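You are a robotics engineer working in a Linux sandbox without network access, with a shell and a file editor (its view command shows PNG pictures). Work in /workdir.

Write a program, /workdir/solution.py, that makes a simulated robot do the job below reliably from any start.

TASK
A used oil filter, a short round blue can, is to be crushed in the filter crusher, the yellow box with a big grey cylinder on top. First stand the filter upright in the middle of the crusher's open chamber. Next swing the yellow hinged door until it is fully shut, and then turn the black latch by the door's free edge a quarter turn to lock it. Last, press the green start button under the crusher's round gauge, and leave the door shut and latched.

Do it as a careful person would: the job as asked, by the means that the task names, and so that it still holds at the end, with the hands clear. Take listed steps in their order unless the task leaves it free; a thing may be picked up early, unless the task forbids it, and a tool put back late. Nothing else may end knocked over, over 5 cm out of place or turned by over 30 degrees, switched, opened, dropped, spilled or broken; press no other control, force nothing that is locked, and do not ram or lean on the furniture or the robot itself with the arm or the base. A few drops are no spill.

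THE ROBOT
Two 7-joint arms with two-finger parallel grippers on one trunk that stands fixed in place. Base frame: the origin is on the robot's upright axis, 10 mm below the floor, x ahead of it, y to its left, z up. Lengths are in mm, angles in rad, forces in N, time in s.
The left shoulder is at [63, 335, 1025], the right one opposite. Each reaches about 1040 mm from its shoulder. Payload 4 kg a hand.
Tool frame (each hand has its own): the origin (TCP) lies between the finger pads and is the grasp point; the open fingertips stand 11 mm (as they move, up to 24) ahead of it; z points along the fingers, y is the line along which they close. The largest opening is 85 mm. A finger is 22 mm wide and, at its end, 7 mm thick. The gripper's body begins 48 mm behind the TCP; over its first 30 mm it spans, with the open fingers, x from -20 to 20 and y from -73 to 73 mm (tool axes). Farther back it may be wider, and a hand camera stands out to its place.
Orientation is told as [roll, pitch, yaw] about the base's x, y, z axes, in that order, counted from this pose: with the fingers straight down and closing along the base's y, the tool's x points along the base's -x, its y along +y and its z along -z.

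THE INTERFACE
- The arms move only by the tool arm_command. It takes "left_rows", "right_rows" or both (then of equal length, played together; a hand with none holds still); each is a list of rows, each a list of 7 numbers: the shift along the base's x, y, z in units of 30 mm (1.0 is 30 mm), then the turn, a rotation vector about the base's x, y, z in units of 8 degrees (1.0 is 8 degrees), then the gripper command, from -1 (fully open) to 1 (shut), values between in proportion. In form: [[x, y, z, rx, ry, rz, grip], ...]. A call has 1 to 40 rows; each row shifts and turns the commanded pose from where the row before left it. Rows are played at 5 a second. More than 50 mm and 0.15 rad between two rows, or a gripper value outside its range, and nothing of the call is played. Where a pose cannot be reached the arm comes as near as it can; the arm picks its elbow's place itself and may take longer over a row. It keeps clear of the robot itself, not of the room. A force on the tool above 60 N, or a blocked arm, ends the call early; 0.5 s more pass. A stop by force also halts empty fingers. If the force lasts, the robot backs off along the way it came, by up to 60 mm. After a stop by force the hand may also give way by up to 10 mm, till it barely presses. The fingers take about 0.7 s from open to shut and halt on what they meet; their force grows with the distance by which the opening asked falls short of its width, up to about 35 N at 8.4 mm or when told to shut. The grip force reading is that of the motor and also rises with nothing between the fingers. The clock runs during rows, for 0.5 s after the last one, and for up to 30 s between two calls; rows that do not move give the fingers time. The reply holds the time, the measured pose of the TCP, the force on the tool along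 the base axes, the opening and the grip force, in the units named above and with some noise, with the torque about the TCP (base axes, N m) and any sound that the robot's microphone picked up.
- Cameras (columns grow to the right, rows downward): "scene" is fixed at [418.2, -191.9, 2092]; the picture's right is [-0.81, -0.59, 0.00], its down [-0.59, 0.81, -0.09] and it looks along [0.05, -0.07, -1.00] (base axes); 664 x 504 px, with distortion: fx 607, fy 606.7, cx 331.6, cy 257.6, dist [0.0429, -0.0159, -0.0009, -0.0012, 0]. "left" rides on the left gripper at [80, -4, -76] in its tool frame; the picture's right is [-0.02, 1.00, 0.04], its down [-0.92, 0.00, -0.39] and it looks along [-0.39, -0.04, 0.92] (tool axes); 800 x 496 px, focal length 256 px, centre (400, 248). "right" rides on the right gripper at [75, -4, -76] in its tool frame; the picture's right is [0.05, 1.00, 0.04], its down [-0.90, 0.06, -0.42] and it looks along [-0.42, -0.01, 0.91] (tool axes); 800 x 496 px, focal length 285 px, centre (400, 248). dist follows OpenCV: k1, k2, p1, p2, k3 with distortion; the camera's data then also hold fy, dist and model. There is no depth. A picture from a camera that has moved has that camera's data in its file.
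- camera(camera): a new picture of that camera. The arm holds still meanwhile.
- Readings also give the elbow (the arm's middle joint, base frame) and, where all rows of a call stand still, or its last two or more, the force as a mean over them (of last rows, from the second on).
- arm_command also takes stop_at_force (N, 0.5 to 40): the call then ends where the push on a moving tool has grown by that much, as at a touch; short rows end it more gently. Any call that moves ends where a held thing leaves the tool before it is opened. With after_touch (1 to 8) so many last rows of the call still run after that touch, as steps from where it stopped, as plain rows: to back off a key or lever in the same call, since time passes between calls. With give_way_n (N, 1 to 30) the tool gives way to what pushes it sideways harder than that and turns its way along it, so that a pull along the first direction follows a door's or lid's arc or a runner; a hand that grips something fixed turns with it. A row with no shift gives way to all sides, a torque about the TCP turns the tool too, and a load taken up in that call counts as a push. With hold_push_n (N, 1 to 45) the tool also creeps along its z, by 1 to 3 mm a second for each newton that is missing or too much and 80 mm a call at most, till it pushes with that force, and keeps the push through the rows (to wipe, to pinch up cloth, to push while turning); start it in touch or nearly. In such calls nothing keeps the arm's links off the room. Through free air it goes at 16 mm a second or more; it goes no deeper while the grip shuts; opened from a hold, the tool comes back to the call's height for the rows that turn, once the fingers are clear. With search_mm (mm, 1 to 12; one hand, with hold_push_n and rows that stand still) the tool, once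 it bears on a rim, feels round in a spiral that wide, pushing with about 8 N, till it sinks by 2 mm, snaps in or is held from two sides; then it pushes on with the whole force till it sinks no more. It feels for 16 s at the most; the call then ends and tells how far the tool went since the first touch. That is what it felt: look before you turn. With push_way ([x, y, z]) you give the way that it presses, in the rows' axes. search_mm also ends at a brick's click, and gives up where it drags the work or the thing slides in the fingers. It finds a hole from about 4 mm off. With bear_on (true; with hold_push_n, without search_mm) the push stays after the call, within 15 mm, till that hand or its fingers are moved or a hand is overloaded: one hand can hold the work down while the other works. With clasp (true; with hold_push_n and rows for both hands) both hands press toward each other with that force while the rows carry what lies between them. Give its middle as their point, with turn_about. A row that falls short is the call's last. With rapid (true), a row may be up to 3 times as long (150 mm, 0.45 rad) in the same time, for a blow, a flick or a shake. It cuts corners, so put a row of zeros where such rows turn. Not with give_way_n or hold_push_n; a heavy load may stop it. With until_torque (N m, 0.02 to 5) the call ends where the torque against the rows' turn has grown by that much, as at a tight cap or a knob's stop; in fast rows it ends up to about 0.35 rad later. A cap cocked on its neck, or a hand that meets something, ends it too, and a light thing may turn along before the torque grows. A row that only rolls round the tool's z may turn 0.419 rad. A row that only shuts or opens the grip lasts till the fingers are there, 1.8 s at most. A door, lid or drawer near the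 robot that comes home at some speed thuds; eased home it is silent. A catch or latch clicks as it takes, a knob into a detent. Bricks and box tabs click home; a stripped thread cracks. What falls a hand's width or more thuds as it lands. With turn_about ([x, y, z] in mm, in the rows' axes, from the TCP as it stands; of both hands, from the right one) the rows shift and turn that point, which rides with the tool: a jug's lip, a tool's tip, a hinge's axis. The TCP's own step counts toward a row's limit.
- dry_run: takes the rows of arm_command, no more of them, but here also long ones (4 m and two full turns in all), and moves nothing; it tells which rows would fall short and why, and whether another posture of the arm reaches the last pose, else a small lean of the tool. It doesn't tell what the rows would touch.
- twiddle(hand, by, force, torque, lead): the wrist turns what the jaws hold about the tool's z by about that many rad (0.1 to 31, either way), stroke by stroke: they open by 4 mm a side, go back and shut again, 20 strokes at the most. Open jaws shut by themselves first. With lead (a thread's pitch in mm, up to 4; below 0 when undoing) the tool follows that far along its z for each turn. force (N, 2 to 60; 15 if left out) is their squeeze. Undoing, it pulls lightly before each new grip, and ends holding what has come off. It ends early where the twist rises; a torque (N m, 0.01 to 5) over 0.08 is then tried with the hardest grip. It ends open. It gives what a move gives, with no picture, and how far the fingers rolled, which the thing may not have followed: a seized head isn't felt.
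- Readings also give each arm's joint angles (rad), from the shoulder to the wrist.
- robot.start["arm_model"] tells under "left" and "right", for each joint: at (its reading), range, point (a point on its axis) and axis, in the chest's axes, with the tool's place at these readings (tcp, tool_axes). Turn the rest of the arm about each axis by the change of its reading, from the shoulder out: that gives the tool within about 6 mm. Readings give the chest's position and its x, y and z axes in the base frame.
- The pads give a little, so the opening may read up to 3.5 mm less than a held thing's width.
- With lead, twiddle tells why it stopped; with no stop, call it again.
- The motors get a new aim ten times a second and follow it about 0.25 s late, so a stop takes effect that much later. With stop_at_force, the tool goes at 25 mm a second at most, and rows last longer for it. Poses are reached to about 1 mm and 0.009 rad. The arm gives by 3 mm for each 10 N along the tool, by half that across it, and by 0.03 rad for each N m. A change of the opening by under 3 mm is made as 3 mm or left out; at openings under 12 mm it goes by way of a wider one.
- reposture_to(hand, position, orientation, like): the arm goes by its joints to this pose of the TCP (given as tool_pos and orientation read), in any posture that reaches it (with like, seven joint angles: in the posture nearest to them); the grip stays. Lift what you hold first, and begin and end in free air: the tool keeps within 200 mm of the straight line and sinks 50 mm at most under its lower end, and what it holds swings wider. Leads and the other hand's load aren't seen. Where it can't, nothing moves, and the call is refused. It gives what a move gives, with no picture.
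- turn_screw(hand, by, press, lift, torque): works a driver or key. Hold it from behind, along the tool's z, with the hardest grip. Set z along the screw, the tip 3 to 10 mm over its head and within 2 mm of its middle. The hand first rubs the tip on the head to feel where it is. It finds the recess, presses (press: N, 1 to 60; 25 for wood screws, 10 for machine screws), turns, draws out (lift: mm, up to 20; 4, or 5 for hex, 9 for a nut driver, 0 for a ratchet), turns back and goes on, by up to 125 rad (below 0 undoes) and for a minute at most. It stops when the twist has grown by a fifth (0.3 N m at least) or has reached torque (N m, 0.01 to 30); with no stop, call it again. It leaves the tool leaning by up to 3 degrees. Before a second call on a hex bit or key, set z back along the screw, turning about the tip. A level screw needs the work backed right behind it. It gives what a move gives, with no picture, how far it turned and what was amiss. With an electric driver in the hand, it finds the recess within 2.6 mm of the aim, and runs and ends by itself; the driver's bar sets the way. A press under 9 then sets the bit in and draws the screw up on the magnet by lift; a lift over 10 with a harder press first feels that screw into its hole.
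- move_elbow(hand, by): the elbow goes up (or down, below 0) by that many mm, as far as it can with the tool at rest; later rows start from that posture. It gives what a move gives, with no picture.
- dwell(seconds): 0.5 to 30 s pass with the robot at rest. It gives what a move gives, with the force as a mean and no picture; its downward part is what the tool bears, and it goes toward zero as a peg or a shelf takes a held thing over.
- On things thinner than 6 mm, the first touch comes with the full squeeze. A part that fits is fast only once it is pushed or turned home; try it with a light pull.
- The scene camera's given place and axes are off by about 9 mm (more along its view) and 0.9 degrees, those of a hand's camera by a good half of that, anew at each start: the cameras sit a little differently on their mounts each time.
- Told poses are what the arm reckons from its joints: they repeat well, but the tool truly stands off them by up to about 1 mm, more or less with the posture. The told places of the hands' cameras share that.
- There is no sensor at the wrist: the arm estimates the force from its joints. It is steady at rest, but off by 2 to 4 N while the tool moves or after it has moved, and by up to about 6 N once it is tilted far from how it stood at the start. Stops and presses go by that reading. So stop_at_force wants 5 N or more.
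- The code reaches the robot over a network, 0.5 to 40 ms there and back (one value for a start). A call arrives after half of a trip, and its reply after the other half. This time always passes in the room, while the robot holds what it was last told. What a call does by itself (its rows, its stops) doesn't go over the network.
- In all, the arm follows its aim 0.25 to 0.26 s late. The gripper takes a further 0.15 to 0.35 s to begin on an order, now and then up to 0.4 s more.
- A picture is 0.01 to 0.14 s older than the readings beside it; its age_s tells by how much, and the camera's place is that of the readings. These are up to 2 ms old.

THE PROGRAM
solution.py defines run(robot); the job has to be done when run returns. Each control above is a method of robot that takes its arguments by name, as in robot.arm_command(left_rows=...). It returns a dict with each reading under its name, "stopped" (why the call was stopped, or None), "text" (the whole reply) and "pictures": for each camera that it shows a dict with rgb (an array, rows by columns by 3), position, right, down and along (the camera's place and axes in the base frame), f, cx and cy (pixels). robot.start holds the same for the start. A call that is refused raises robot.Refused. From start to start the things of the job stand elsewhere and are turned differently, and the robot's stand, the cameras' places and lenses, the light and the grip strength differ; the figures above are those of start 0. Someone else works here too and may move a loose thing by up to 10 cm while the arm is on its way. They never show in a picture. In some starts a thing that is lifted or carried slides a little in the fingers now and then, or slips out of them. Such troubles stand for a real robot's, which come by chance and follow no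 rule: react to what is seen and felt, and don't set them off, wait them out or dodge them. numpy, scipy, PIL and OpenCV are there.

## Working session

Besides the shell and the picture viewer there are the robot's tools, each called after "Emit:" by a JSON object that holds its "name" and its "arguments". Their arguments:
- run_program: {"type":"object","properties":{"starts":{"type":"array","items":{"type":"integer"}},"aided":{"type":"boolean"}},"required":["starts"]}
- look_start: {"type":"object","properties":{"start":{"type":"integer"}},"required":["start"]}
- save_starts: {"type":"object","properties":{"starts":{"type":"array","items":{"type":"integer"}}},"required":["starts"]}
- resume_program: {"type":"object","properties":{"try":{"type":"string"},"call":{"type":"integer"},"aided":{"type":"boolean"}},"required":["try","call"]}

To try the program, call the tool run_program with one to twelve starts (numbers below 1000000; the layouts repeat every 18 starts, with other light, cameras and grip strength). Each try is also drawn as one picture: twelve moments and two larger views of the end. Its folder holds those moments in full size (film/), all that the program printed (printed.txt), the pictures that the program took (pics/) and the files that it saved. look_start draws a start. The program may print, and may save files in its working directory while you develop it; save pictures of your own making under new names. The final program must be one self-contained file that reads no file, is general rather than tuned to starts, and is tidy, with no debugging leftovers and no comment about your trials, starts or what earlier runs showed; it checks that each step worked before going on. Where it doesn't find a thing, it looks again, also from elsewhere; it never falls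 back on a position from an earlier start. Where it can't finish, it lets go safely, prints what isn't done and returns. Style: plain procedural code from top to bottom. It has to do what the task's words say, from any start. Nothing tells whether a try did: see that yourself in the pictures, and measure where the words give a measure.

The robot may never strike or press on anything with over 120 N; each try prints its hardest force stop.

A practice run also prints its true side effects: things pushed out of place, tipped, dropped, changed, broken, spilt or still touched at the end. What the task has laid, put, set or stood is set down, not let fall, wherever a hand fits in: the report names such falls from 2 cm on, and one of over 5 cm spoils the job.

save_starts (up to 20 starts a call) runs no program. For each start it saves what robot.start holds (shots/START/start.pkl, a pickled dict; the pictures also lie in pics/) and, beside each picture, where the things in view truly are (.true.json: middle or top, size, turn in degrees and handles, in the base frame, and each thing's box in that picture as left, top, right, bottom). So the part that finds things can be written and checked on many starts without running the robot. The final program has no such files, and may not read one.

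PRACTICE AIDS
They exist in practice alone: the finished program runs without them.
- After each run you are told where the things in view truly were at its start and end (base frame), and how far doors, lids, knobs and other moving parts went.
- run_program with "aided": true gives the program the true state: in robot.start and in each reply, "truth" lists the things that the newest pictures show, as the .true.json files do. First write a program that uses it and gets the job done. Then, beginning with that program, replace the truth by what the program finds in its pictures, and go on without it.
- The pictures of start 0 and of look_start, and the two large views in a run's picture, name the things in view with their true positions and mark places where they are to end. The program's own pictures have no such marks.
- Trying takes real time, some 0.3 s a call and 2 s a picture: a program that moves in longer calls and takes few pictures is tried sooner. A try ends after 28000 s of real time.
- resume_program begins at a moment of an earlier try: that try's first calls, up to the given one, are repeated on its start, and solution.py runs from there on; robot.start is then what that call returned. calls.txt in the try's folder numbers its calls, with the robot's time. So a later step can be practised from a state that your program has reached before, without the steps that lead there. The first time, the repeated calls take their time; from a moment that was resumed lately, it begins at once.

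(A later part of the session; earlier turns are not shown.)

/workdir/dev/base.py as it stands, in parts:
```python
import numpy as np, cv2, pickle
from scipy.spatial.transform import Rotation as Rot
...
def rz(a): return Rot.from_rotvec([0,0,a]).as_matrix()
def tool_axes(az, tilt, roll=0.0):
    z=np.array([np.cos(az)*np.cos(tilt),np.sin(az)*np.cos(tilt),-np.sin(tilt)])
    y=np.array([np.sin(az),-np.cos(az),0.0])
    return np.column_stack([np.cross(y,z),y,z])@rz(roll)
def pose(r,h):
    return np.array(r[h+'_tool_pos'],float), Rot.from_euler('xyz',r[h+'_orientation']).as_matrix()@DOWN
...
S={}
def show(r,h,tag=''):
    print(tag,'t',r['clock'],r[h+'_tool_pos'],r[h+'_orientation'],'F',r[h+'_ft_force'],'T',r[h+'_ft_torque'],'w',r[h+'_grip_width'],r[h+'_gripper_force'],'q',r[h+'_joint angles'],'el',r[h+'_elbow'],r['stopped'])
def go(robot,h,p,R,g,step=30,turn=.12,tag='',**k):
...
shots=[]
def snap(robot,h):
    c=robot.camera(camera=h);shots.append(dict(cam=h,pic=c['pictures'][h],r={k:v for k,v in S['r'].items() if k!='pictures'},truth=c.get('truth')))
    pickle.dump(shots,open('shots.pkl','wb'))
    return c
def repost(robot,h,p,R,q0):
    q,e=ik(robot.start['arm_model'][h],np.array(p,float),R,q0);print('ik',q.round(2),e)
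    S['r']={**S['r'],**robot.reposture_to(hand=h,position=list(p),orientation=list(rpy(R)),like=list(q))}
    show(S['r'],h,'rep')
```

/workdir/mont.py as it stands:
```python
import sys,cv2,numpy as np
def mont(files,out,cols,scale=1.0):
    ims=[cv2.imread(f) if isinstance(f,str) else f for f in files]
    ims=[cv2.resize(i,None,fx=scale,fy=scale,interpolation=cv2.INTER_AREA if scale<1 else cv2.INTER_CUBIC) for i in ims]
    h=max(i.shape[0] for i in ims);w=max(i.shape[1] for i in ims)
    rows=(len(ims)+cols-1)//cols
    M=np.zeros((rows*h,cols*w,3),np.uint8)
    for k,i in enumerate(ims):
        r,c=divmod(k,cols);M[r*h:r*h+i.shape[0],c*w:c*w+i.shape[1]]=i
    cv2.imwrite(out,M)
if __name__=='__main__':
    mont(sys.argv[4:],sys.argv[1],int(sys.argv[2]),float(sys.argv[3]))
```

View /workdir/pics/m1.png

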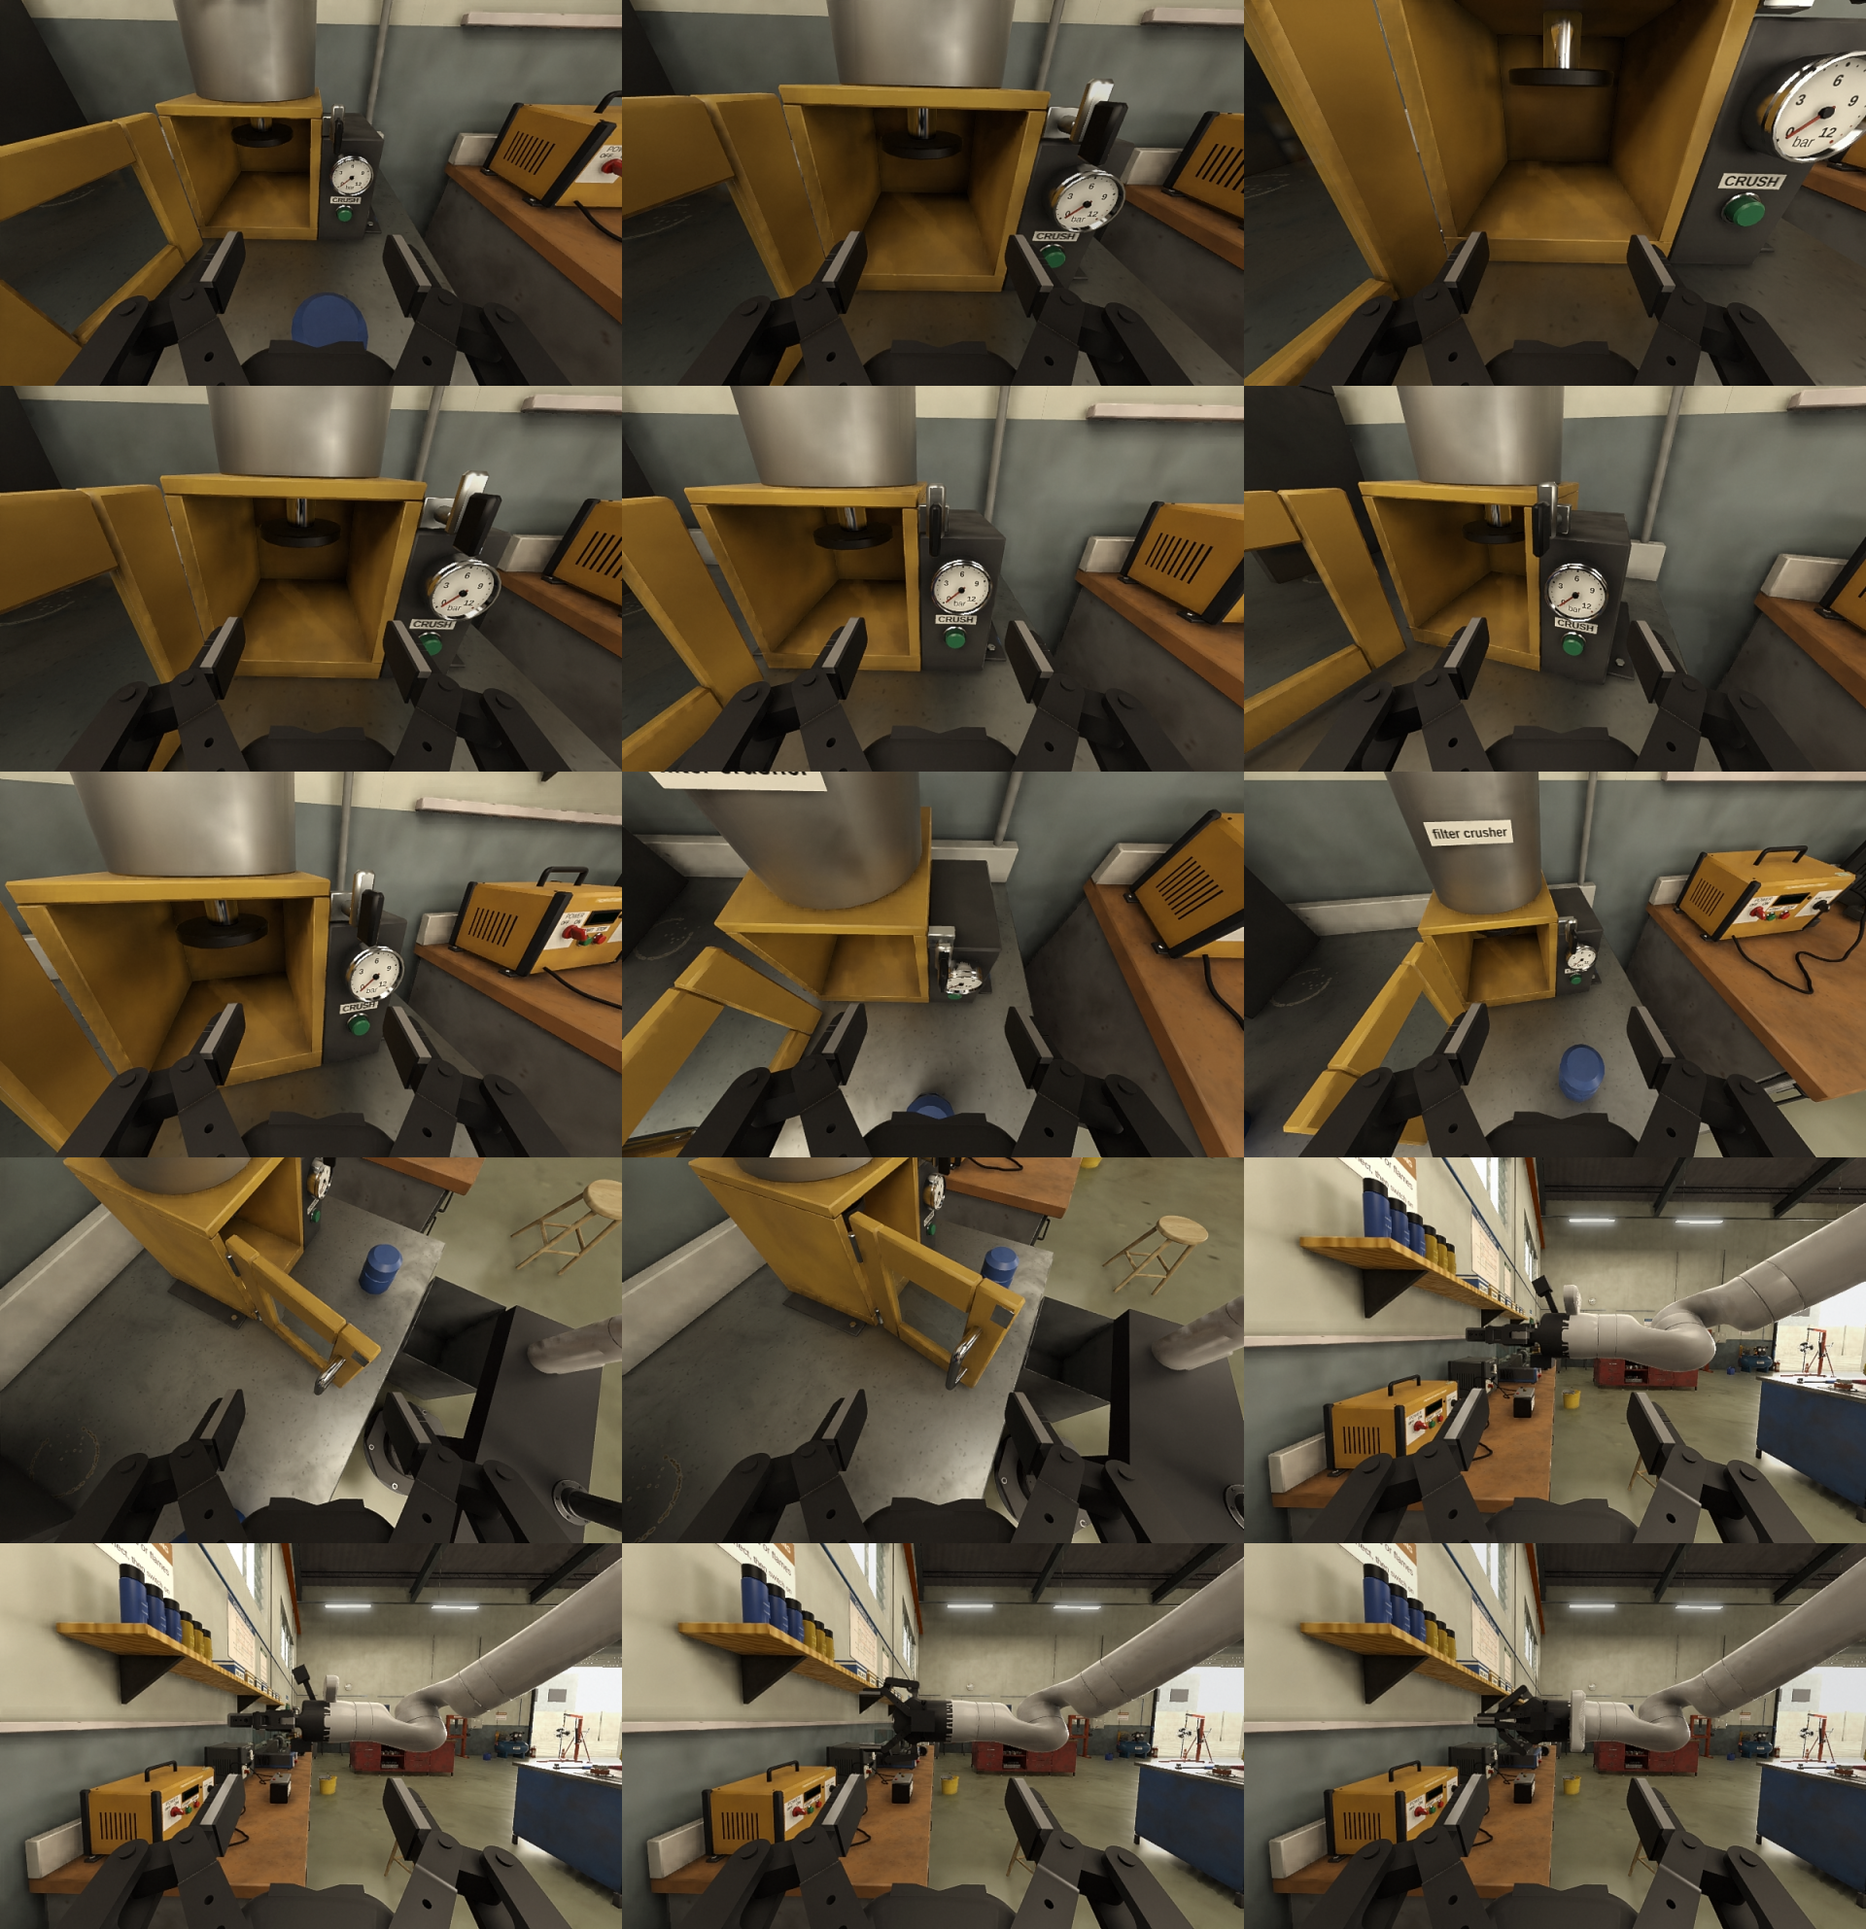

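```bash
cd /workdir; cat > dev/sfm.py <<'E'
import sys;sys.path.insert(0,'/workdir/dev');sys.path.insert(0,'/workdir')
from base import *
def cam(pic,c=np.zeros(6)):
    R=np.column_stack([pic['right'],pic['down'],pic['along']]);p=np.array(pic['position'])
    return p+R@c[:3],R@Rot.from_rotvec(c[3:]).as_matrix()
def rays(pic,uv,c=np.zeros(6)):
    p,R=cam(pic,c);uv=np.atleast_2d(uv)
    d=np.c_[(uv[:,0]-pic['cx'])/pic['f'],(uv[:,1]-pic['cy'])/pic['f'],np.ones(len(uv))]@R.T
    return p,d/np.linalg.norm(d,axis=1)[:,None]
def proj(pic,P,c=np.zeros(6)):
    p,R=cam(pic,c);X=(np.atleast_2d(P)-p)@R
    return np.c_[X[:,0]/X[:,2]*pic['f']+pic['cx'],X[:,1]/X[:,2]*pic['f']+pic['cy']]
def calib(pics):
    sift=cv2.SIFT_create(contrastThreshold=.02);F=[sift.detectAndCompute(cv2.cvtColor(p['rgb'],cv2.COLOR_RGB2GRAY),None) for p in pics]
    M=[]
    def epi(i,j,a,b,c):
        p,d=rays(pics[i],a,c);q,e=rays(pics[j],b,c);t=q-p;t/=np.linalg.norm(t)
        n=np.cross(t,d);n2=np.cross(t,e)
        return (n*e).sum(1)/np.sqrt((n**2).sum(1)+(n2**2).sum(1))*pics[i]['f']
    for i in range(len(pics)):
        for j in range(i):
            if np.linalg.norm(pics[i]['position']-pics[j]['position'])<30:continue
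            m=[a for a,b in cv2.BFMatcher().knnMatch(F[i][1],F[j][1],k=2) if a.distance<.75*b.distance]
            if not m: continue
            a=np.array([F[i][0][x.queryIdx].pt for x in m])-.25;b=np.array([F[j][0][x.trainIdx].pt for x in m])-.25
            k=(np.linalg.norm(a-b,axis=1)>3)&(abs(epi(i,j,a,b,np.zeros(6)))<5)
            if k.sum()>5:M.append((i,j,a[k],b[k]))
    f=lambda c:np.concatenate([epi(*m,c) for m in M])
    s=least_squares(f,np.zeros(6),loss='cauchy',f_scale=.3,x_scale=[1,1,1,.003,.003,.003])
    print(len(s.fun),np.median(abs(f(np.zeros(6)))),np.median(abs(s.fun)),s.x[:3].round(2),np.degrees(s.x[3:]).round(2))
    return s.x
if __name__=='__main__':
    sh=pickle.load(open('runs/005_start1/shots.pkl','rb'))
    c=calib([s['pic'] for s in sh[:12]]);np.save('dev/c5.npy',c)
    sh=pickle.load(open('runs/004_start1/shots.pkl','rb'))
    c=calib([s['pic'] for s in sh]);np.save('dev/c4.npy',c)
E
python3 dev/sfm.py
cat > dev/rect.py <<'E'
from sfm import *
from mont import mont
def rect(pic,c,O,U,V,ur,vr,k=3,grid=20):
    u=np.arange(ur[0],ur[1],np.sign(ur[1]-ur[0])/k);v=np.arange(vr[0],vr[1],np.sign(vr[1]-vr[0])/k)
    uu,vv=np.meshgrid(u,v);P=O+uu[...,None]*U+vv[...,None]*V
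    m=proj(pic,P.reshape(-1,3),c).reshape(*uu.shape,2).astype(np.float32)
    im=cv2.remap(np.ascontiguousarray(pic['rgb'][...,::-1]),m[...,0],m[...,1],cv2.INTER_CUBIC)
    im=(255*(im/255.)**.7).astype(np.uint8)
    gs=[(g,int(np.argmin(abs(u-g)))) for g in range(-1000,1000,grid) if min(ur)<g<max(ur)]
    hs=[(g,int(np.argmin(abs(v-g)))) for g in range(-1000,1000,grid) if min(vr)<g<max(vr)]
    for g,x in gs:
        cv2.putText(im,str(g),(x-12,12),0,.4,(255,255,0))
        for _,y in hs: cv2.drawMarker(im,(x,y),(255,255,0),0,6)
    for g,y in hs: cv2.putText(im,str(g),(0,y+4),0,.4,(255,255,0))
    return im
sh=pickle.load(open('/workdir/runs/005_start1/shots.pkl','rb'));c=np.load('/workdir/dev/c5.npy')
o=np.array([890,-115,902.]);Y=rz(np.radians(-1.2))
if __name__=='__main__':
    a=rect(sh[1]['pic'],c,o+Y@[-120,0,0],Y[:,1],Y[:,2],(130,-210),(240,-50),2.6)
    b=rect(sh[6]['pic'],c,o+Y@[-120,0,0],Y[:,1],Y[:,2],(130,-210),(240,-50),2.6)
    p,R=pose(sh[13]['r'],'right')
    d=rect(sh[13]['pic'],c,p,R[:,2],R[:,0],(40,-300),(130,-70),2.6)
    p,R=pose(sh[15]['r'],'right')
    e=rect(sh[15]['pic'],c,p,R[:,2],R[:,1],(40,-300),(100,-100),2.6)
    cv2.imwrite('pics/m1.png',np.vstack([np.hstack([a,b]),np.hstack([d,e])]))
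E
python3 dev/rect.py
```

```text
988 0.6800242194999044 0.6519670462035427 [-2.51 -4.4  -3.24] [-0.19  0.47  0.19]
669 0.5137635591826304 0.4725380734657068 [ 8.46 -6.49  9.45] [-0.22  0.04 -0.15]
```

View /workdir/pics/m1.png

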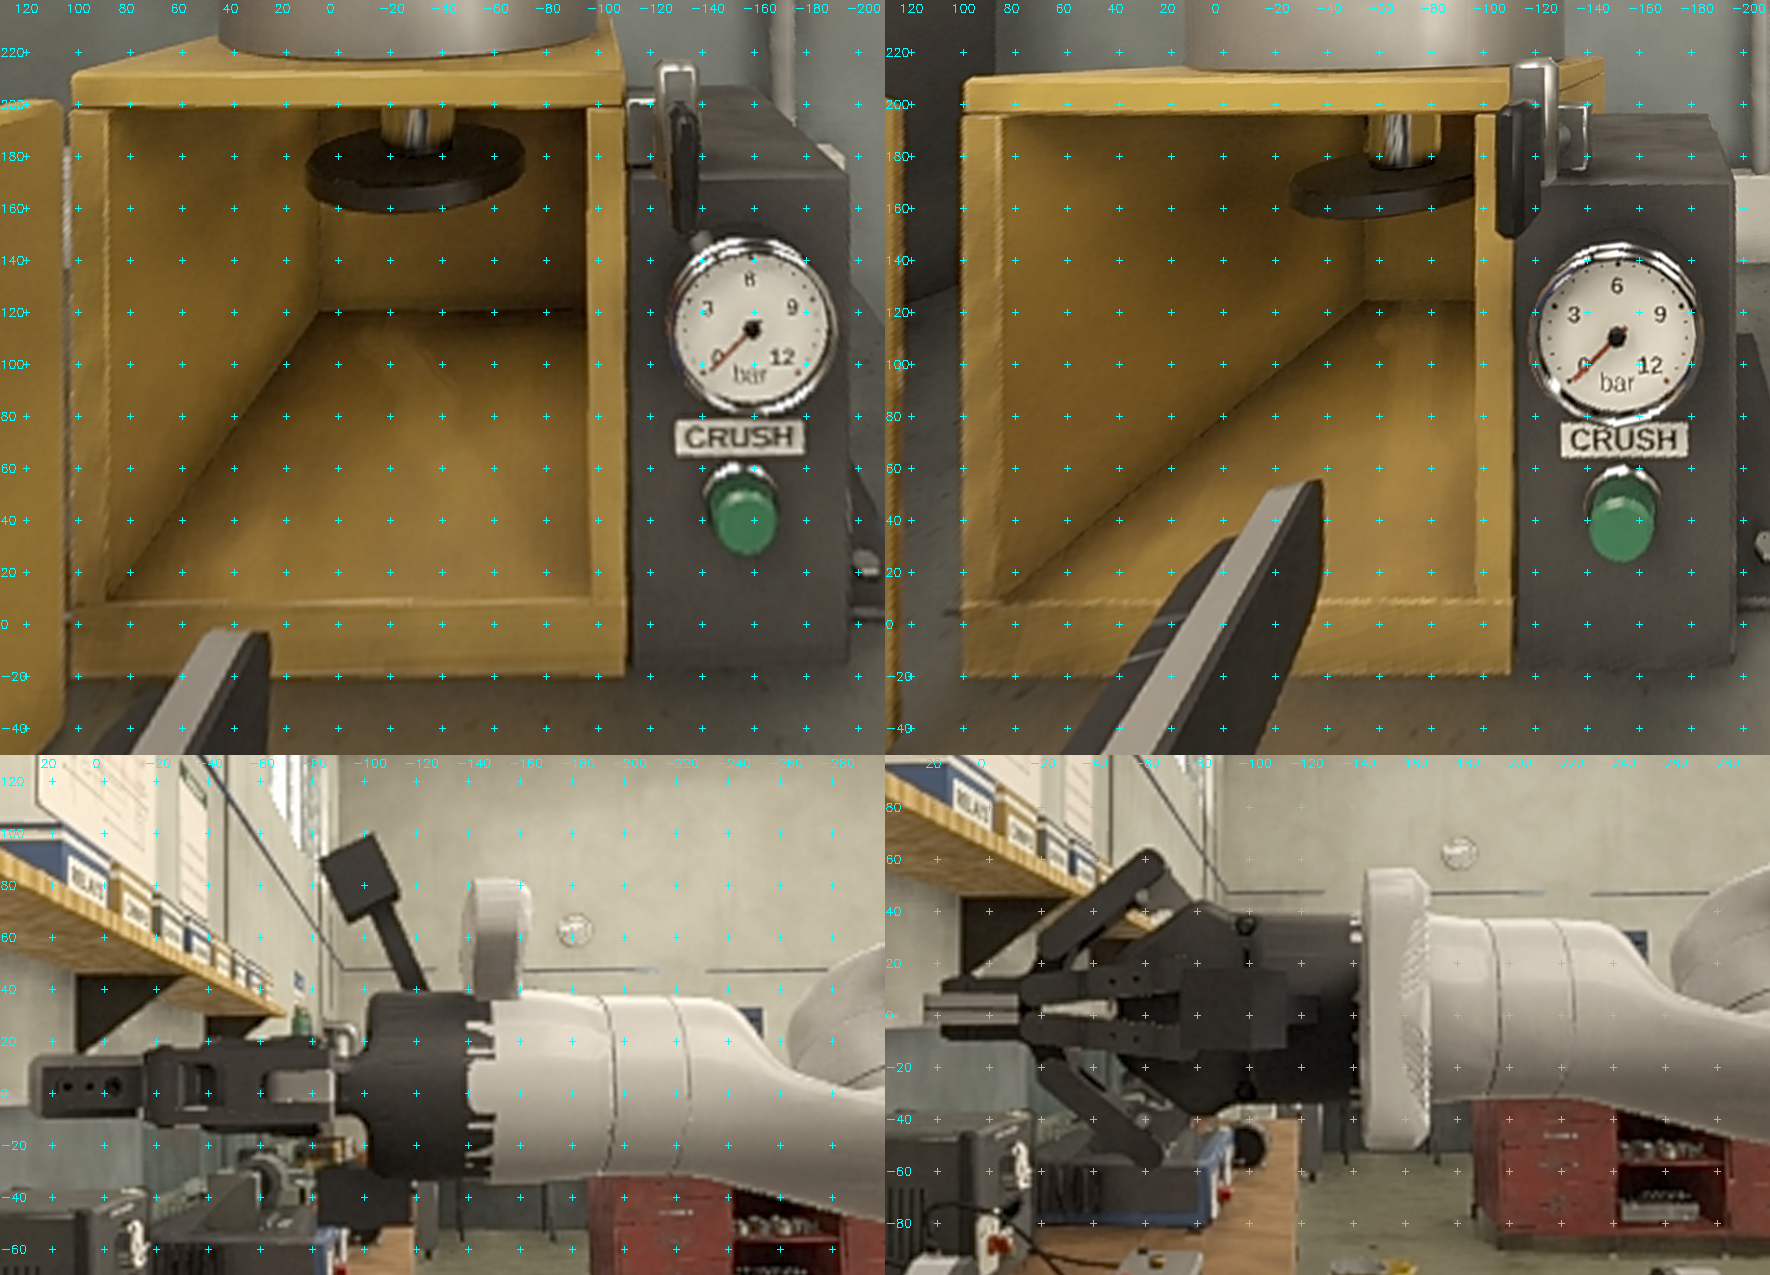

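```bash
cd /workdir; python3 - <<'E'
s=open('dev/base.py').read()
s=s.replace("def snap(robot,h):\n","def snap(robot,h):\n    if h!='scene':S['r']={**S['r'],**robot.dwell(seconds=1.0)}\n")
s=s.replace("import numpy as np, cv2, pickle","import numpy as np, cv2, pickle, warnings\nwarnings.simplefilter('ignore')")
s=s.replace("r[h+'_orientation'],'F'","'F'")
open('dev/base.py','w').write(s)
E
cat dev/base.py > solution.py; cat >> solution.py <<'E'
def tr(r,*names):
    print('    ',[(t['name'][-10:],t.get('now',t.get('centre')),t.get('tilt')) for t in r['truth'] if 'chamber' not in t['name']])
def run(robot):
    r=S['r']=robot.start
    T={t['name']:t for t in r['truth']}
    o=np.array(T['filter crusher chamber']['top']);ax=T['filter crusher door latch']['axis'];yaw=np.arctan2(ax[1],ax[0])
    W=lambda *p:o+rz(yaw)@np.array(p,float)
    h='right';t=np.radians(12)
    repost(robot,h,W(-380,-100,300),tool_axes(yaw,.5),[0,-.3,0,2,0,-.2,0]);snap(robot,h)
    for pp,a,tt,ro in [((-300,-220,200),.6,.3,0),((-250,-150,170),.2,.15,.8),((-250,-100,170),0,.15,-.8),((-240,-60,150),-.25,.1,0),((-200,-130,150),0,0,0),((-190,-190,150),.6,0,0),((-330,-110,180),-.2,.4,0)]:
        go(robot,h,W(*pp),tool_axes(yaw+a,tt,ro),-1);snap(robot,h)
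    F=np.array(T['used oil filter']['centre'])+[0,0,25]
    R=tool_axes(yaw-.35,t);u=R[:,2]*[1,1,0]
    go(robot,h,F-40*u+[0,0,70],R,-1);snap(robot,h)
    go(robot,h,F-40*u,R,-1,step=15);snap(robot,h)
    go(robot,h,F-3*u,R,-1,step=10);snap(robot,h);snap(robot,'scene')
    go(robot,h,F-3*u,R,1,tag='grip');tr(snap(robot,h));show(S['r'],h)
    go(robot,h,F-3*u+[0,0,40],R,1,step=10,tag='lift');tr(snap(robot,h));show(S['r'],h)
    R=tool_axes(yaw,t)
    go(robot,h,W(-180,0,58),R,1,step=15);snap(robot,h)
    go(robot,h,W(-3,0,58),R,1,step=15,stop_at_force=10,tag='in');snap(robot,h);snap(robot,'scene')
    go(robot,h,W(-3,0,42),R,1,step=2,stop_at_force=6,tag='down');snap(robot,h);show(S['r'],h)
    p,_=pose(S['r'],h)
    go(robot,h,p,R,-1,tag='open');tr(snap(robot,h))
    go(robot,h,W(-80,0,54),R,-1,step=15);tr(snap(robot,h))
    go(robot,h,W(-180,0,54),R,-1,step=15);tr(snap(robot,h))
    go(robot,h,W(-260,0,290),tool_axes(yaw-.2,.7),1)
    th=np.radians(T['filter crusher door']['now'])
    def dp(th,gap,z=178):
        R=tool_axes(yaw-.4*th,.6);tip=W(*(np.array([-141,110,z])+rz(-th)@[6-gap,-165,0]))
        return tip-22*R[:,2],R
    go(robot,h,*dp(th,45,290),1);snap(robot,h)
    go(robot,h,*dp(th,45),1,step=15);tr(snap(robot,h))
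    for a in [95,85,75,65,55,45,35,25,15,8,4]:
        go(robot,h,*dp(np.radians(a),8),1,step=8,tag=f'door{a}');tr(S['r'])
    snap(robot,h)
    go(robot,h,*dp(0,-15),1,step=2,stop_at_force=25,tag='shut');tr(S['r'])
    go(robot,h,*dp(0,60),1,step=15);tr(snap(robot,h));tr(snap(robot,'scene'))
    R=tool_axes(yaw,0)
    go(robot,h,W(-215,-127,186),R,-1);tr(snap(robot,h))
    go(robot,h,W(-215,-127,186),R,.2);tr(snap(robot,h))
    go(robot,h,W(-183,-127,186),R,.2,step=5,stop_at_force=8);tr(snap(robot,h));snap(robot,'scene')
    go(robot,h,W(-183,-127,186),R,1,tag='grip');tr(snap(robot,h));show(S['r'],h)
    for a in [20,40,60,80,88,92,96]:
        go(robot,h,W(-183,-127,186),tool_axes(yaw,0,-np.radians(a)),1,turn=.06,tag=f'latch{a}');tr(S['r'])
    go(robot,h,W(-183,-127,186),tool_axes(yaw,0,-np.radians(90)),1)
    go(robot,h,W(-183,-127,186),tool_axes(yaw,0,-np.radians(90)),.2);snap(robot,'scene')
    go(robot,h,W(-225,-127,186),tool_axes(yaw,0,-np.radians(90)),.2)
    go(robot,h,W(-225,-140,170),R,-1);tr(snap(robot,h))
    R=tool_axes(yaw,.3)
    go(robot,h,W(-225,-155,170),R,1)
    go(robot,h,W(-200,-155,47),R,1);tr(snap(robot,h))
    go(robot,h,W(-140,-155,47),R,1,step=2,stop_at_force=25,tag='press');tr(S['r']);snap(robot,h)
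    go(robot,h,W(-200,-155,47),R,1);tr(snap(robot,h))
    go(robot,h,W(-230,-155,150),R,1);tr(snap(robot,h))
    go(robot,h,W(-240,-100,150),R,-1)
    for i in range(5):tr(snap(robot,h))
E
```

```text
(no output)
```

Emit:
{"name": "run_program", "arguments": {"starts": [1], "aided": true}}

```text
start 1: the program ran to its end; ended at 167 s after 135 calls; force stops 0; side effects: none; picture: runs/006_start1/film.png
truly, at the start (base frame, mm): used oil filter middle [577.0, -226.0, 897.0], turned -66.0 degrees; filter crusher chamber top [890.0, -115.0, 902.0], turned -91.0 degrees; filter crusher door middle [638.0, 16.0, 994.0], turned to 102.4 degrees (shut 0.0, open 110.0); filter crusher door latch middle [732.0, -239.0, 1093.0], turned to 90.0 degrees (shut 0.0, open 90.0); filter crusher start button middle [760.0, -267.0, 942.0], slid to -0.0 (shut 0.0, open 5.0); filter dome middle [577.0, -226.0, 936.0], slid to 0.0 (shut 0.0, open 38.0)
truly, at the end (base frame, mm): used oil filter middle [565.0, -232.0, 897.0], turned -67.0 degrees; filter crusher chamber top [890.0, -115.0, 902.0], turned -91.0 degrees; filter crusher door middle [638.0, 16.0, 994.0], turned to 102.4 degrees (shut 0.0, open 110.0); filter crusher door latch middle [733.0, -234.0, 1088.0], turned to -0.0 degrees (shut 0.0, open 90.0); filter crusher start button middle [760.0, -267.0, 942.0], slid to -0.0 (shut 0.0, open 5.0); oil filter crusher gauge needle middle [744.0, -261.0, 1016.0], turned to -0.0 degrees (shut 0.0, open 270.0); filter dome middle [565.0, -232.0, 936.0], slid to 0.1 (shut 0.0, open 38.0); crusher ram middle [890.0, -115.0, 1083.0], slid to 0.1 (shut 0.0, open 85.0)
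truly, parts that move: filter crusher door turns from 0 (shut) to 110 (open) degrees: 102.4 at the start, 102.4 to 102.4 on the way, 102.4 at the end; filter crusher door latch turns from 0 (shut) to 90 (open) degrees: 90 at the start, -0 to 90 on the way, -0 at the end; filter crusher start button slides from 0 (shut) to 5 (open) mm: -0 at the start, -0 to -0 on the way, -0 at the end; filter dome slides from 0 (shut) to 38 (open) mm: 0 at the start, 0 to 0.4 on the way, 0.1 at the end; oil filter crusher gauge needle turns from 0 (shut) to 270 (open) degrees: -0 at the start, -0 to -0 on the way, -0 at the end; crusher ram slides from 0 (shut) to 85 (open) mm: 0.1 at the start, 0.1 to 0.1 on the way, 0.1 at the end
 w 0.0 56.0 q [2.508, -1.232, 1.759, 2.063, -0.454, -1.258, 1.333] el [385.9, -553.1, 1170.0] stopped in row 34 (right hand): the force on the tool changed by as much as was asked; the commanded pose now lies on the row's line, as far along as the tool got
     [('oil filter', [638.0, -219.0, 897.0], 0), ('usher door', 102.4, None), ('door latch', -0.0, None), ('art button', -0.0, None), ('uge needle', -0.0, None), ('ilter dome', 0.1, None), ('rusher ram', 0.1, None)]
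 t 152.7 [693.1, -258.6, 983.7] F [3.7, 0.9, 38.7] T [0.6, 3.67, 0.09] w 0.0 56.3 q [2.491, -1.237, 1.754, 2.231, -0.412, -1.424, 1.237] el [383.0, -558.8, 1168.0] None
     [('oil filter', [589.0, -224.0, 897.0], 0), ('usher door', 102.4, None), ('door latch', -0.0, None), ('art button', -0.0, None), ('uge needle', -0.0, None), ('ilter dome', 0.4, None), ('rusher ram', 0.1, None)]
 t 155.4 [654.0, -274.7, 1015.4] F [0.3, 2.6, -2.5] T [-0.1, -0.05, -0.42] w 0.0 56.5 q [2.478, -1.15, 1.667, 2.334, -0.543, -1.559, 1.229] el [367.8, -555.0, 1202.0] None
     [('oil filter', [565.0, -232.0, 897.0], 0), ('usher door', 102.4, None), ('door latch', -0.0, None), ('art button', -0.0, None), ('uge needle', -0.0, None), ('ilter dome', 0.1, None), ('rusher ram', 0.1, None)]
 t 158.9 [648.0, -210.2, 1051.8] F [-0.2, 2.1, -1.4] T [-0.08, -0.02, -0.13] w 85.2 0.0 q [2.615, -1.065, 1.576, 2.253, -0.719, -1.58, 1.239] el [380.8, -503.0, 1234.1] None
     [('oil filter', [565.0, -232.0, 897.0], 0), ('usher door', 102.4, None), ('door latch', -0.0, None), ('art button', -0.0, None), ('uge needle', -0.0, None), ('ilter dome', 0.1, None), ('rusher ram', 0.1, None)]
     [('oil filter', [565.0, -232.0, 897.0], 0), ('usher door', 102.4, None), ('door latch', -0.0, None), ('art button', -0.0, None), ('uge needle', -0.0, None), ('ilter dome', 0.1, None), ('rusher ram', 0.1, None)]
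     [('oil filter', [565.0, -232.0, 897.0], 0), ('usher door', 102.4, None), ('door latch', -0.0, None), ('art button', -0.0, None), ('uge needle', -0.0, None), ('ilter dome', 0.1, None), ('rusher ram', 0.1, None)]
     [('oil filter', [565.0, -232.0, 897.0], 0), ('usher door', 102.4, None), ('door latch', -0.0, None), ('art button', -0.0, None), ('uge needle', -0.0, None), ('ilter dome', 0.1, None), ('rusher ram', 0.1, None)]
     [('oil filter', [565.0, -232.0, 897.0], 0), ('usher door', 102.4, None), ('door latch', -0.0, None), ('art button', -0.0, None), ('uge needle', -0.0, None), ('ilter dome', 0.1, None), ('rusher ram', 0.1, None)]
```

```bash
cd /workdir/runs/006_start1; grep -v "oil filter" printed.txt | sed 's/ el \[[^]]*\]//' | cut -c1-190 | head -66
```

```text
ik [-0.6  -0.35 -0.83  2.03  0.2   0.32 -0.52] 0.005352421587430636
rep t 9.9 [507.9, -207.8, 1202.2] F [0.6, 1.3, 0.0] T [-0.31, 0.2, -0.09] w 85.2 0.0 q [-0.618, -0.356, -0.843, 2.033, 0.185, 0.321, -0.51] None
 t 15.0 [585.6, -329.4, 1101.0] F [0.0, 4.3, -1.5] T [-0.08, 0.01, -0.18] w 85.2 0.1 q [1.627, -0.929, 1.511, 2.171, 0.747, -0.003, 0.244] None
 t 18.9 [636.8, -260.3, 1071.3] F [-0.5, 2.0, -1.6] T [-0.19, -0.02, -0.02] w 85.2 0.1 q [2.327, -0.733, 1.969, 2.405, -0.161, -1.094, -0.066] None
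 t 23.7 [637.8, -209.3, 1072.3] F [-0.2, 1.6, -2.0] T [-0.22, -0.18, 0.03] w 85.2 0.0 q [2.857, -0.595, 2.248, 2.327, -0.569, -1.3, 1.398] None
 t 27.5 [649.9, -170.1, 1051.2] F [-0.3, 2.7, -0.4] T [-0.15, 0.13, -0.17] w 85.2 0.1 q [3.058, -1.011, 1.979, 2.105, -0.731, -1.909, 0.887] None
 t 30.1 [686.9, -241.1, 1052.0] F [-0.6, 2.6, -1.4] T [-0.09, 0.12, -0.29] w 85.2 0.1 q [2.69, -0.998, 2.098, 2.271, -0.216, -1.604, 0.829] None
 t 33.4 [695.3, -300.4, 1052.2] F [0.3, 3.1, -1.0] T [-0.08, 0.16, -0.19] w 85.2 0.0 q [2.004, -1.223, 1.871, 2.04, 0.852, -0.468, 0.478] None
 t 37.7 [558.2, -217.7, 1081.8] F [0.5, 1.5, -2.1] T [-0.15, 0.0, -0.05] w 85.2 0.0 q [2.896, -0.281, 2.121, 2.272, -1.271, -1.063, 0.833] None
   !! ['right hand out of reach, approached as far as the arm can: row 3 (row 3: joint 1, 6 at its end (1 is at the shoulder); short by 5.0 mm and 0.017 rad)']
 t 40.9 [545.7, -214.1, 1018.6] F [-0.6, 3.6, -1.1] T [-0.2, 0.02, -0.3] w 85.2 0.0 q [3.056, -0.96, 1.827, 2.374, -1.094, -2.049, 0.648] None
   !! ['right hand out of reach, approached as far as the arm can: row 1 (row 1: joint 1, 6 at its end (1 is at the shoulder); short by 11.0 mm and 0.017 rad)']
 t 43.2 [547.1, -214.9, 1016.1] F [-0.6, 4.1, -1.5] T [-0.22, 0.01, -0.35] w 85.2 0.1 q [3.058, -0.965, 1.84, 2.375, -1.086, -2.049, 0.644] None
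   !! ['right hand out of reach, approached as far as the arm can: row 2 (row 2: joint 1, 6 at its end (1 is at the shoulder); short by 10.0 mm and 0.017 rad)']
 t 45.6 [550.5, -217.3, 1007.6] F [-1.0, 4.2, -1.8] T [-0.48, -0.03, -0.27] w 85.2 0.0 q [3.058, -0.984, 1.864, 2.377, -1.059, -2.049, 0.634] None
   !! ['right hand out of reach, approached as far as the arm can: row 1 (row 1: joint 1, 6 at its end (1 is at the shoulder); short by 20.0 mm and 0.017 rad)']
grip t 48.6 [554.3, -219.4, 998.8] F [-0.6, 2.8, -0.8] T [-0.35, -0.02, -0.16] w 0.0 38.0 q [3.058, -1.005, 1.894, 2.382, -1.028, -2.049, 0.62] None
 t 50.1 [554.4, -219.4, 998.9] F [-0.6, 2.6, -0.8] T [-0.36, -0.03, -0.13] w 0.0 45.0 q [3.058, -1.005, 1.894, 2.382, -1.028, -2.049, 0.62] None
   !! ['right hand out of reach, approached as far as the arm can: row 2 (row 2: joint 1, 6 at its end (1 is at the shoulder); short by 9.0 mm and 0.017 rad)']
lift t 51.0 [559.5, -222.6, 992.6] F [-0.7, 3.1, -1.4] T [-0.37, -0.06, -0.13] w 0.0 44.4 q [3.061, -1.023, 1.923, 2.374, -1.004, -2.054, 0.616] None
 t 52.5 [559.5, -222.5, 992.8] F [-0.9, 3.1, -1.4] T [-0.36, -0.07, -0.12] w 0.0 44.7 q [3.061, -1.023, 1.923, 2.374, -1.004, -2.054, 0.616] None
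 t 55.7 [710.2, -111.5, 959.8] F [-0.4, 0.9, -1.4] T [-0.2, 0.02, -0.1] w 0.0 44.4 q [3.018, -1.143, 2.091, 2.002, -0.489, -1.553, 0.932] None
in t 64.8 [888.0, -115.5, 960.4] F [-1.0, 0.9, -0.1] T [-0.07, -0.11, -0.08] w 0.0 44.3 q [3.023, -1.257, 2.129, 1.41, -0.438, -1.073, 1.155] None
down t 68.7 [887.1, -114.6, 943.8] F [-0.6, 1.6, -0.3] T [-0.18, 0.06, 0.0] w 0.0 44.9 q [3.026, -1.288, 2.138, 1.414, -0.396, -1.091, 1.126] None
 t 70.2 [887.1, -114.7, 943.9] F [-0.6, 1.7, -0.4] T [-0.18, 0.04, -0.02] w 0.0 44.8 q [3.025, -1.288, 2.138, 1.414, -0.396, -1.091, 1.126] None
open t 71.5 [887.0, -114.4, 943.8] F [-0.2, 3.0, -1.5] T [-0.11, 0.06, -0.24] w 85.2 0.1 q [3.026, -1.283, 2.135, 1.412, -0.414, -1.082, 1.138] None
 t 74.7 [810.3, -113.8, 955.5] F [0.9, 1.7, -1.4] T [-0.09, -0.02, 0.0] w 85.2 0.1 q [3.0, -1.203, 2.117, 1.693, -0.438, -1.288, 1.049] None
 t 78.2 [708.9, -111.2, 956.4] F [-0.6, 1.9, -1.0] T [0.0, -0.03, 0.01] w 85.2 0.1 q [3.021, -1.159, 2.094, 2.007, -0.469, -1.574, 0.932] None
 t 82.1 [629.6, -109.4, 1191.9] F [0.2, 0.7, -0.5] T [-0.13, 0.18, 0.02] w 0.0 57.9 q [2.976, -0.679, 1.595, 1.429, -1.588, -1.587, 1.677] None
   !! ['right hand out of reach, approached as far as the arm can: row 1 (row 1: joint 1 at its end (1 is at the shoulder); short by 15.0 mm and 0.035 rad)']
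 t 82.8 [627.3, -95.1, 1191.8] F [-0.8, 2.6, -0.3] T [-0.35, 0.05, -0.05] w 0.0 58.5 q [3.06, -0.709, 1.609, 1.388, -1.541, -1.66, 1.644] None
   !! ['right hand out of reach, approached as far as the arm can: row 1 (row 1: joint 1 at its end (1 is at the shoulder); short by 15.0 mm and 0.035 rad)']
 t 85.0 [627.4, -95.9, 1191.5] F [-0.3, 2.4, 0.2] T [-0.36, 0.22, -0.12] w 0.0 58.6 q [3.065, -0.735, 1.574, 1.384, -1.51, -1.698, 1.639] None
   !! ['right hand out of reach, approached as far as the arm can: row 1 (row 1: joint 1 at its end (1 is at the shoulder); short by 7.0 mm and 0.017 rad)']
door95 t 87.3 [627.3, -95.8, 1191.9] F [-0.2, 2.3, 0.2] T [-0.35, 0.25, -0.12] w 0.0 58.4 q [3.065, -0.733, 1.576, 1.384, -1.51, -1.698, 1.639] None
   !! ['right hand out of reach, approached as far as the arm can: row 1 (row 1: joint 1 at its end (1 is at the shoulder); short by 8.0 mm and 0.017 rad)']
door85 t 88.0 [626.4, -96.7, 1191.3] F [0.9, 1.5, 0.3] T [-0.29, 0.34, -0.04] w 0.0 58.3 q [3.061, -0.733, 1.573, 1.388, -1.513, -1.698, 1.625] None
   !! ['right hand out of reach, approached as far as the arm can: row 1 (row 1: joint 1 at its end (1 is at the shoulder); short by 7.0 mm and 0.017 rad)']
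door75 t 88.7 [626.3, -96.5, 1190.6] F [0.7, 1.3, -0.1] T [-0.29, 0.27, -0.05] w 0.0 58.6 q [3.06, -0.723, 1.59, 1.391, -1.525, -1.682, 1.623] None
   !! ['right hand out of reach, approached as far as the arm can: row 1 (row 1: joint 1 at its end (1 is at the shoulder); short by 6.0 mm and 0.017 rad)']
door65 t 89.4 [625.7, -97.3, 1189.8] F [0.7, 0.5, -0.2] T [-0.22, 0.29, 0.02] w 0.0 58.4 q [3.058, -0.723, 1.59, 1.398, -1.524, -1.682, 1.607] None
   !! ['right hand out of reach, approached as far as the arm can: row 2 (row 2: joint 1 at its end (1 is at the shoulder); short by 9.0 mm and 0.017 rad)']
door55 t 90.3 [623.8, -98.2, 1182.9] F [-0.3, 0.5, -0.4] T [-0.12, 0.13, 0.08] w 0.0 58.4 q [3.061, -0.775, 1.524, 1.419, -1.463, -1.749, 1.587] None
   !! ['right hand out of reach, approached as far as the arm can: row 10 (row 10: joint 1 at its end (1 is at the shoulder); short by 8.0 mm and 0.017 rad)']
door45 t 92.9 [616.2, -107.3, 1115.3] F [0.5, 1.3, -0.4] T [-0.18, 0.3, 0.16] w 0.0 58.5 q [3.063, -0.826, 1.611, 1.649, -1.388, -1.74, 1.332] None
door35 t 94.4 [635.0, -130.2, 1092.4] F [0.0, 1.6, 0.6] T [-0.3, 0.3, -0.13] w 0.0 58.4 q [2.958, -0.857, 1.599, 1.744, -1.328, -1.651, 1.356] None
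door25 t 95.7 [658.4, -145.1, 1092.4] F [0.2, 1.9, -0.7] T [-0.28, 0.07, -0.05] w 0.0 58.1 q [2.869, -0.887, 1.56, 1.752, -1.283, -1.574, 1.438] None
door15 t 97.0 [686.0, -157.9, 1092.5] F [-0.1, 2.4, -1.5] T [-0.23, 0.01, -0.01] w 0.0 58.7 q [2.78, -0.918, 1.534, 1.745, -1.244, -1.459, 1.552] None
door8 t 98.1 [705.5, -163.2, 1092.0] F [-0.2, 1.0, -1.0] T [-0.31, 0.03, 0.09] w 0.0 58.7 q [2.747, -0.951, 1.52, 1.714, -1.222, -1.403, 1.635] None
door4 t 99.0 [715.9, -166.1, 1092.8] F [-1.0, 0.0, -0.7] T [-0.23, -0.02, 0.31] w 0.0 58.5 q [2.731, -0.962, 1.518, 1.696, -1.216, -1.37, 1.676] None
shut t 104.7 [750.2, -167.2, 1092.4] F [-1.7, 1.8, -0.8] T [-0.48, -0.11, -0.13] w 0.0 58.3 q [2.737, -0.997, 1.539, 1.602, -1.204, -1.295, 1.778] None
 t 106.2 [675.5, -166.4, 1092.9] F [-0.3, 1.4, -1.6] T [0.0, 0.05, -0.1] w 0.0 58.7 q [2.674, -0.93, 1.456, 1.829, -1.241, -1.391, 1.618] None
 t 109.3 [672.6, -236.6, 1087.9] F [0.3, 2.5, -0.7] T [-0.08, 0.2, -0.15] w 85.2 0.0 q [2.595, -1.031, 1.845, 2.299, -0.3, -1.607, 1.028] None
 t 112.1 [671.8, -237.7, 1088.8] F [0.5, 2.6, -1.1] T [-0.26, -0.01, -0.2] w 34.4 0.0 q [2.602, -1.028, 1.843, 2.297, -0.312, -1.62, 1.028] None
 t 115.6 [705.0, -239.6, 1088.0] F [-0.4, 3.0, -1.9] T [-0.43, -0.02, -0.34] w 34.4 0.1 q [2.592, -1.049, 1.871, 2.201, -0.265, -1.52, 1.052] None
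grip t 118.4 [704.8, -240.2, 1087.2] F [-0.9, -0.2, -1.0] T [-0.28, -0.27, -0.14] w 8.8 73.0 q [2.594, -1.056, 1.874, 2.203, -0.253, -1.529, 1.045] None
 t 119.9 [704.8, -240.2, 1087.2] F [-0.6, -0.1, 0.0] T [-0.29, 0.3, -0.15] w 8.8 72.9 q [2.594, -1.056, 1.874, 2.203, -0.253, -1.529, 1.045] None
latch20 t 121.7 [704.8, -240.4, 1087.6] F [-0.2, -2.8, -1.2] T [0.55, 0.23, -0.25] w 9.2 72.2 q [2.625, -0.951, 1.986, 2.201, -0.283, -1.475, 1.241] None
latch40 t 123.6 [705.1, -240.2, 1087.9] F [0.3, -4.4, -0.2] T [0.42, -0.11, -0.09] w 9.2 72.7 q [2.686, -0.852, 2.115, 2.197, -0.309, -1.429, 1.482] None
latch60 t 125.3 [705.1, -240.3, 1088.1] F [1.2, -6.4, -1.3] T [0.56, -0.08, 0.04] w 9.2 73.0 q [2.747, -0.78, 2.238, 2.196, -0.312, -1.391, 1.723] None
latch80 t 127.0 [705.1, -240.4, 1088.3] F [1.2, -8.8, -1.5] T [0.49, -0.23, -0.31] w 9.2 72.5 q [2.808, -0.724, 2.353, 2.194, -0.307, -1.351, 1.976] None
latch88 t 128.2 [705.1, -240.4, 1088.3] F [3.7, -9.9, -0.8] T [0.59, -0.16, -0.49] w 9.2 73.3 q [2.801, -0.731, 2.34, 2.194, -0.305, -1.358, 2.128] None
latch92 t 129.1 [705.1, -240.4, 1088.3] F [4.3, -11.8, -0.7] T [1.52, 0.0, -0.5] w 9.2 73.0 q [2.808, -0.724, 2.354, 2.194, -0.304, -1.351, 2.162] None
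latch96 t 130.0 [705.1, -240.0, 1088.3] F [3.6, -13.5, -0.6] T [1.83, -0.03, -0.45] w 11.2 72.8 q [2.787, -0.744, 2.314, 2.196, -0.305, -1.365, 2.278] None
 t 130.7 [705.1, -239.7, 1088.2] F [5.7, -14.8, 0.5] T [1.49, 0.14, -0.52] w 9.2 72.7 q [2.77, -0.761, 2.286, 2.196, -0.298, -1.381, 2.22] None
 t 131.9 [700.2, -221.3, 1087.1] F [-0.6, 1.1, 0.2] T [-0.06, 0.36, -0.04] w 33.6 0.2 q [2.784, -0.754, 2.285, 2.206, -0.283, -1.36, 2.241] None
```

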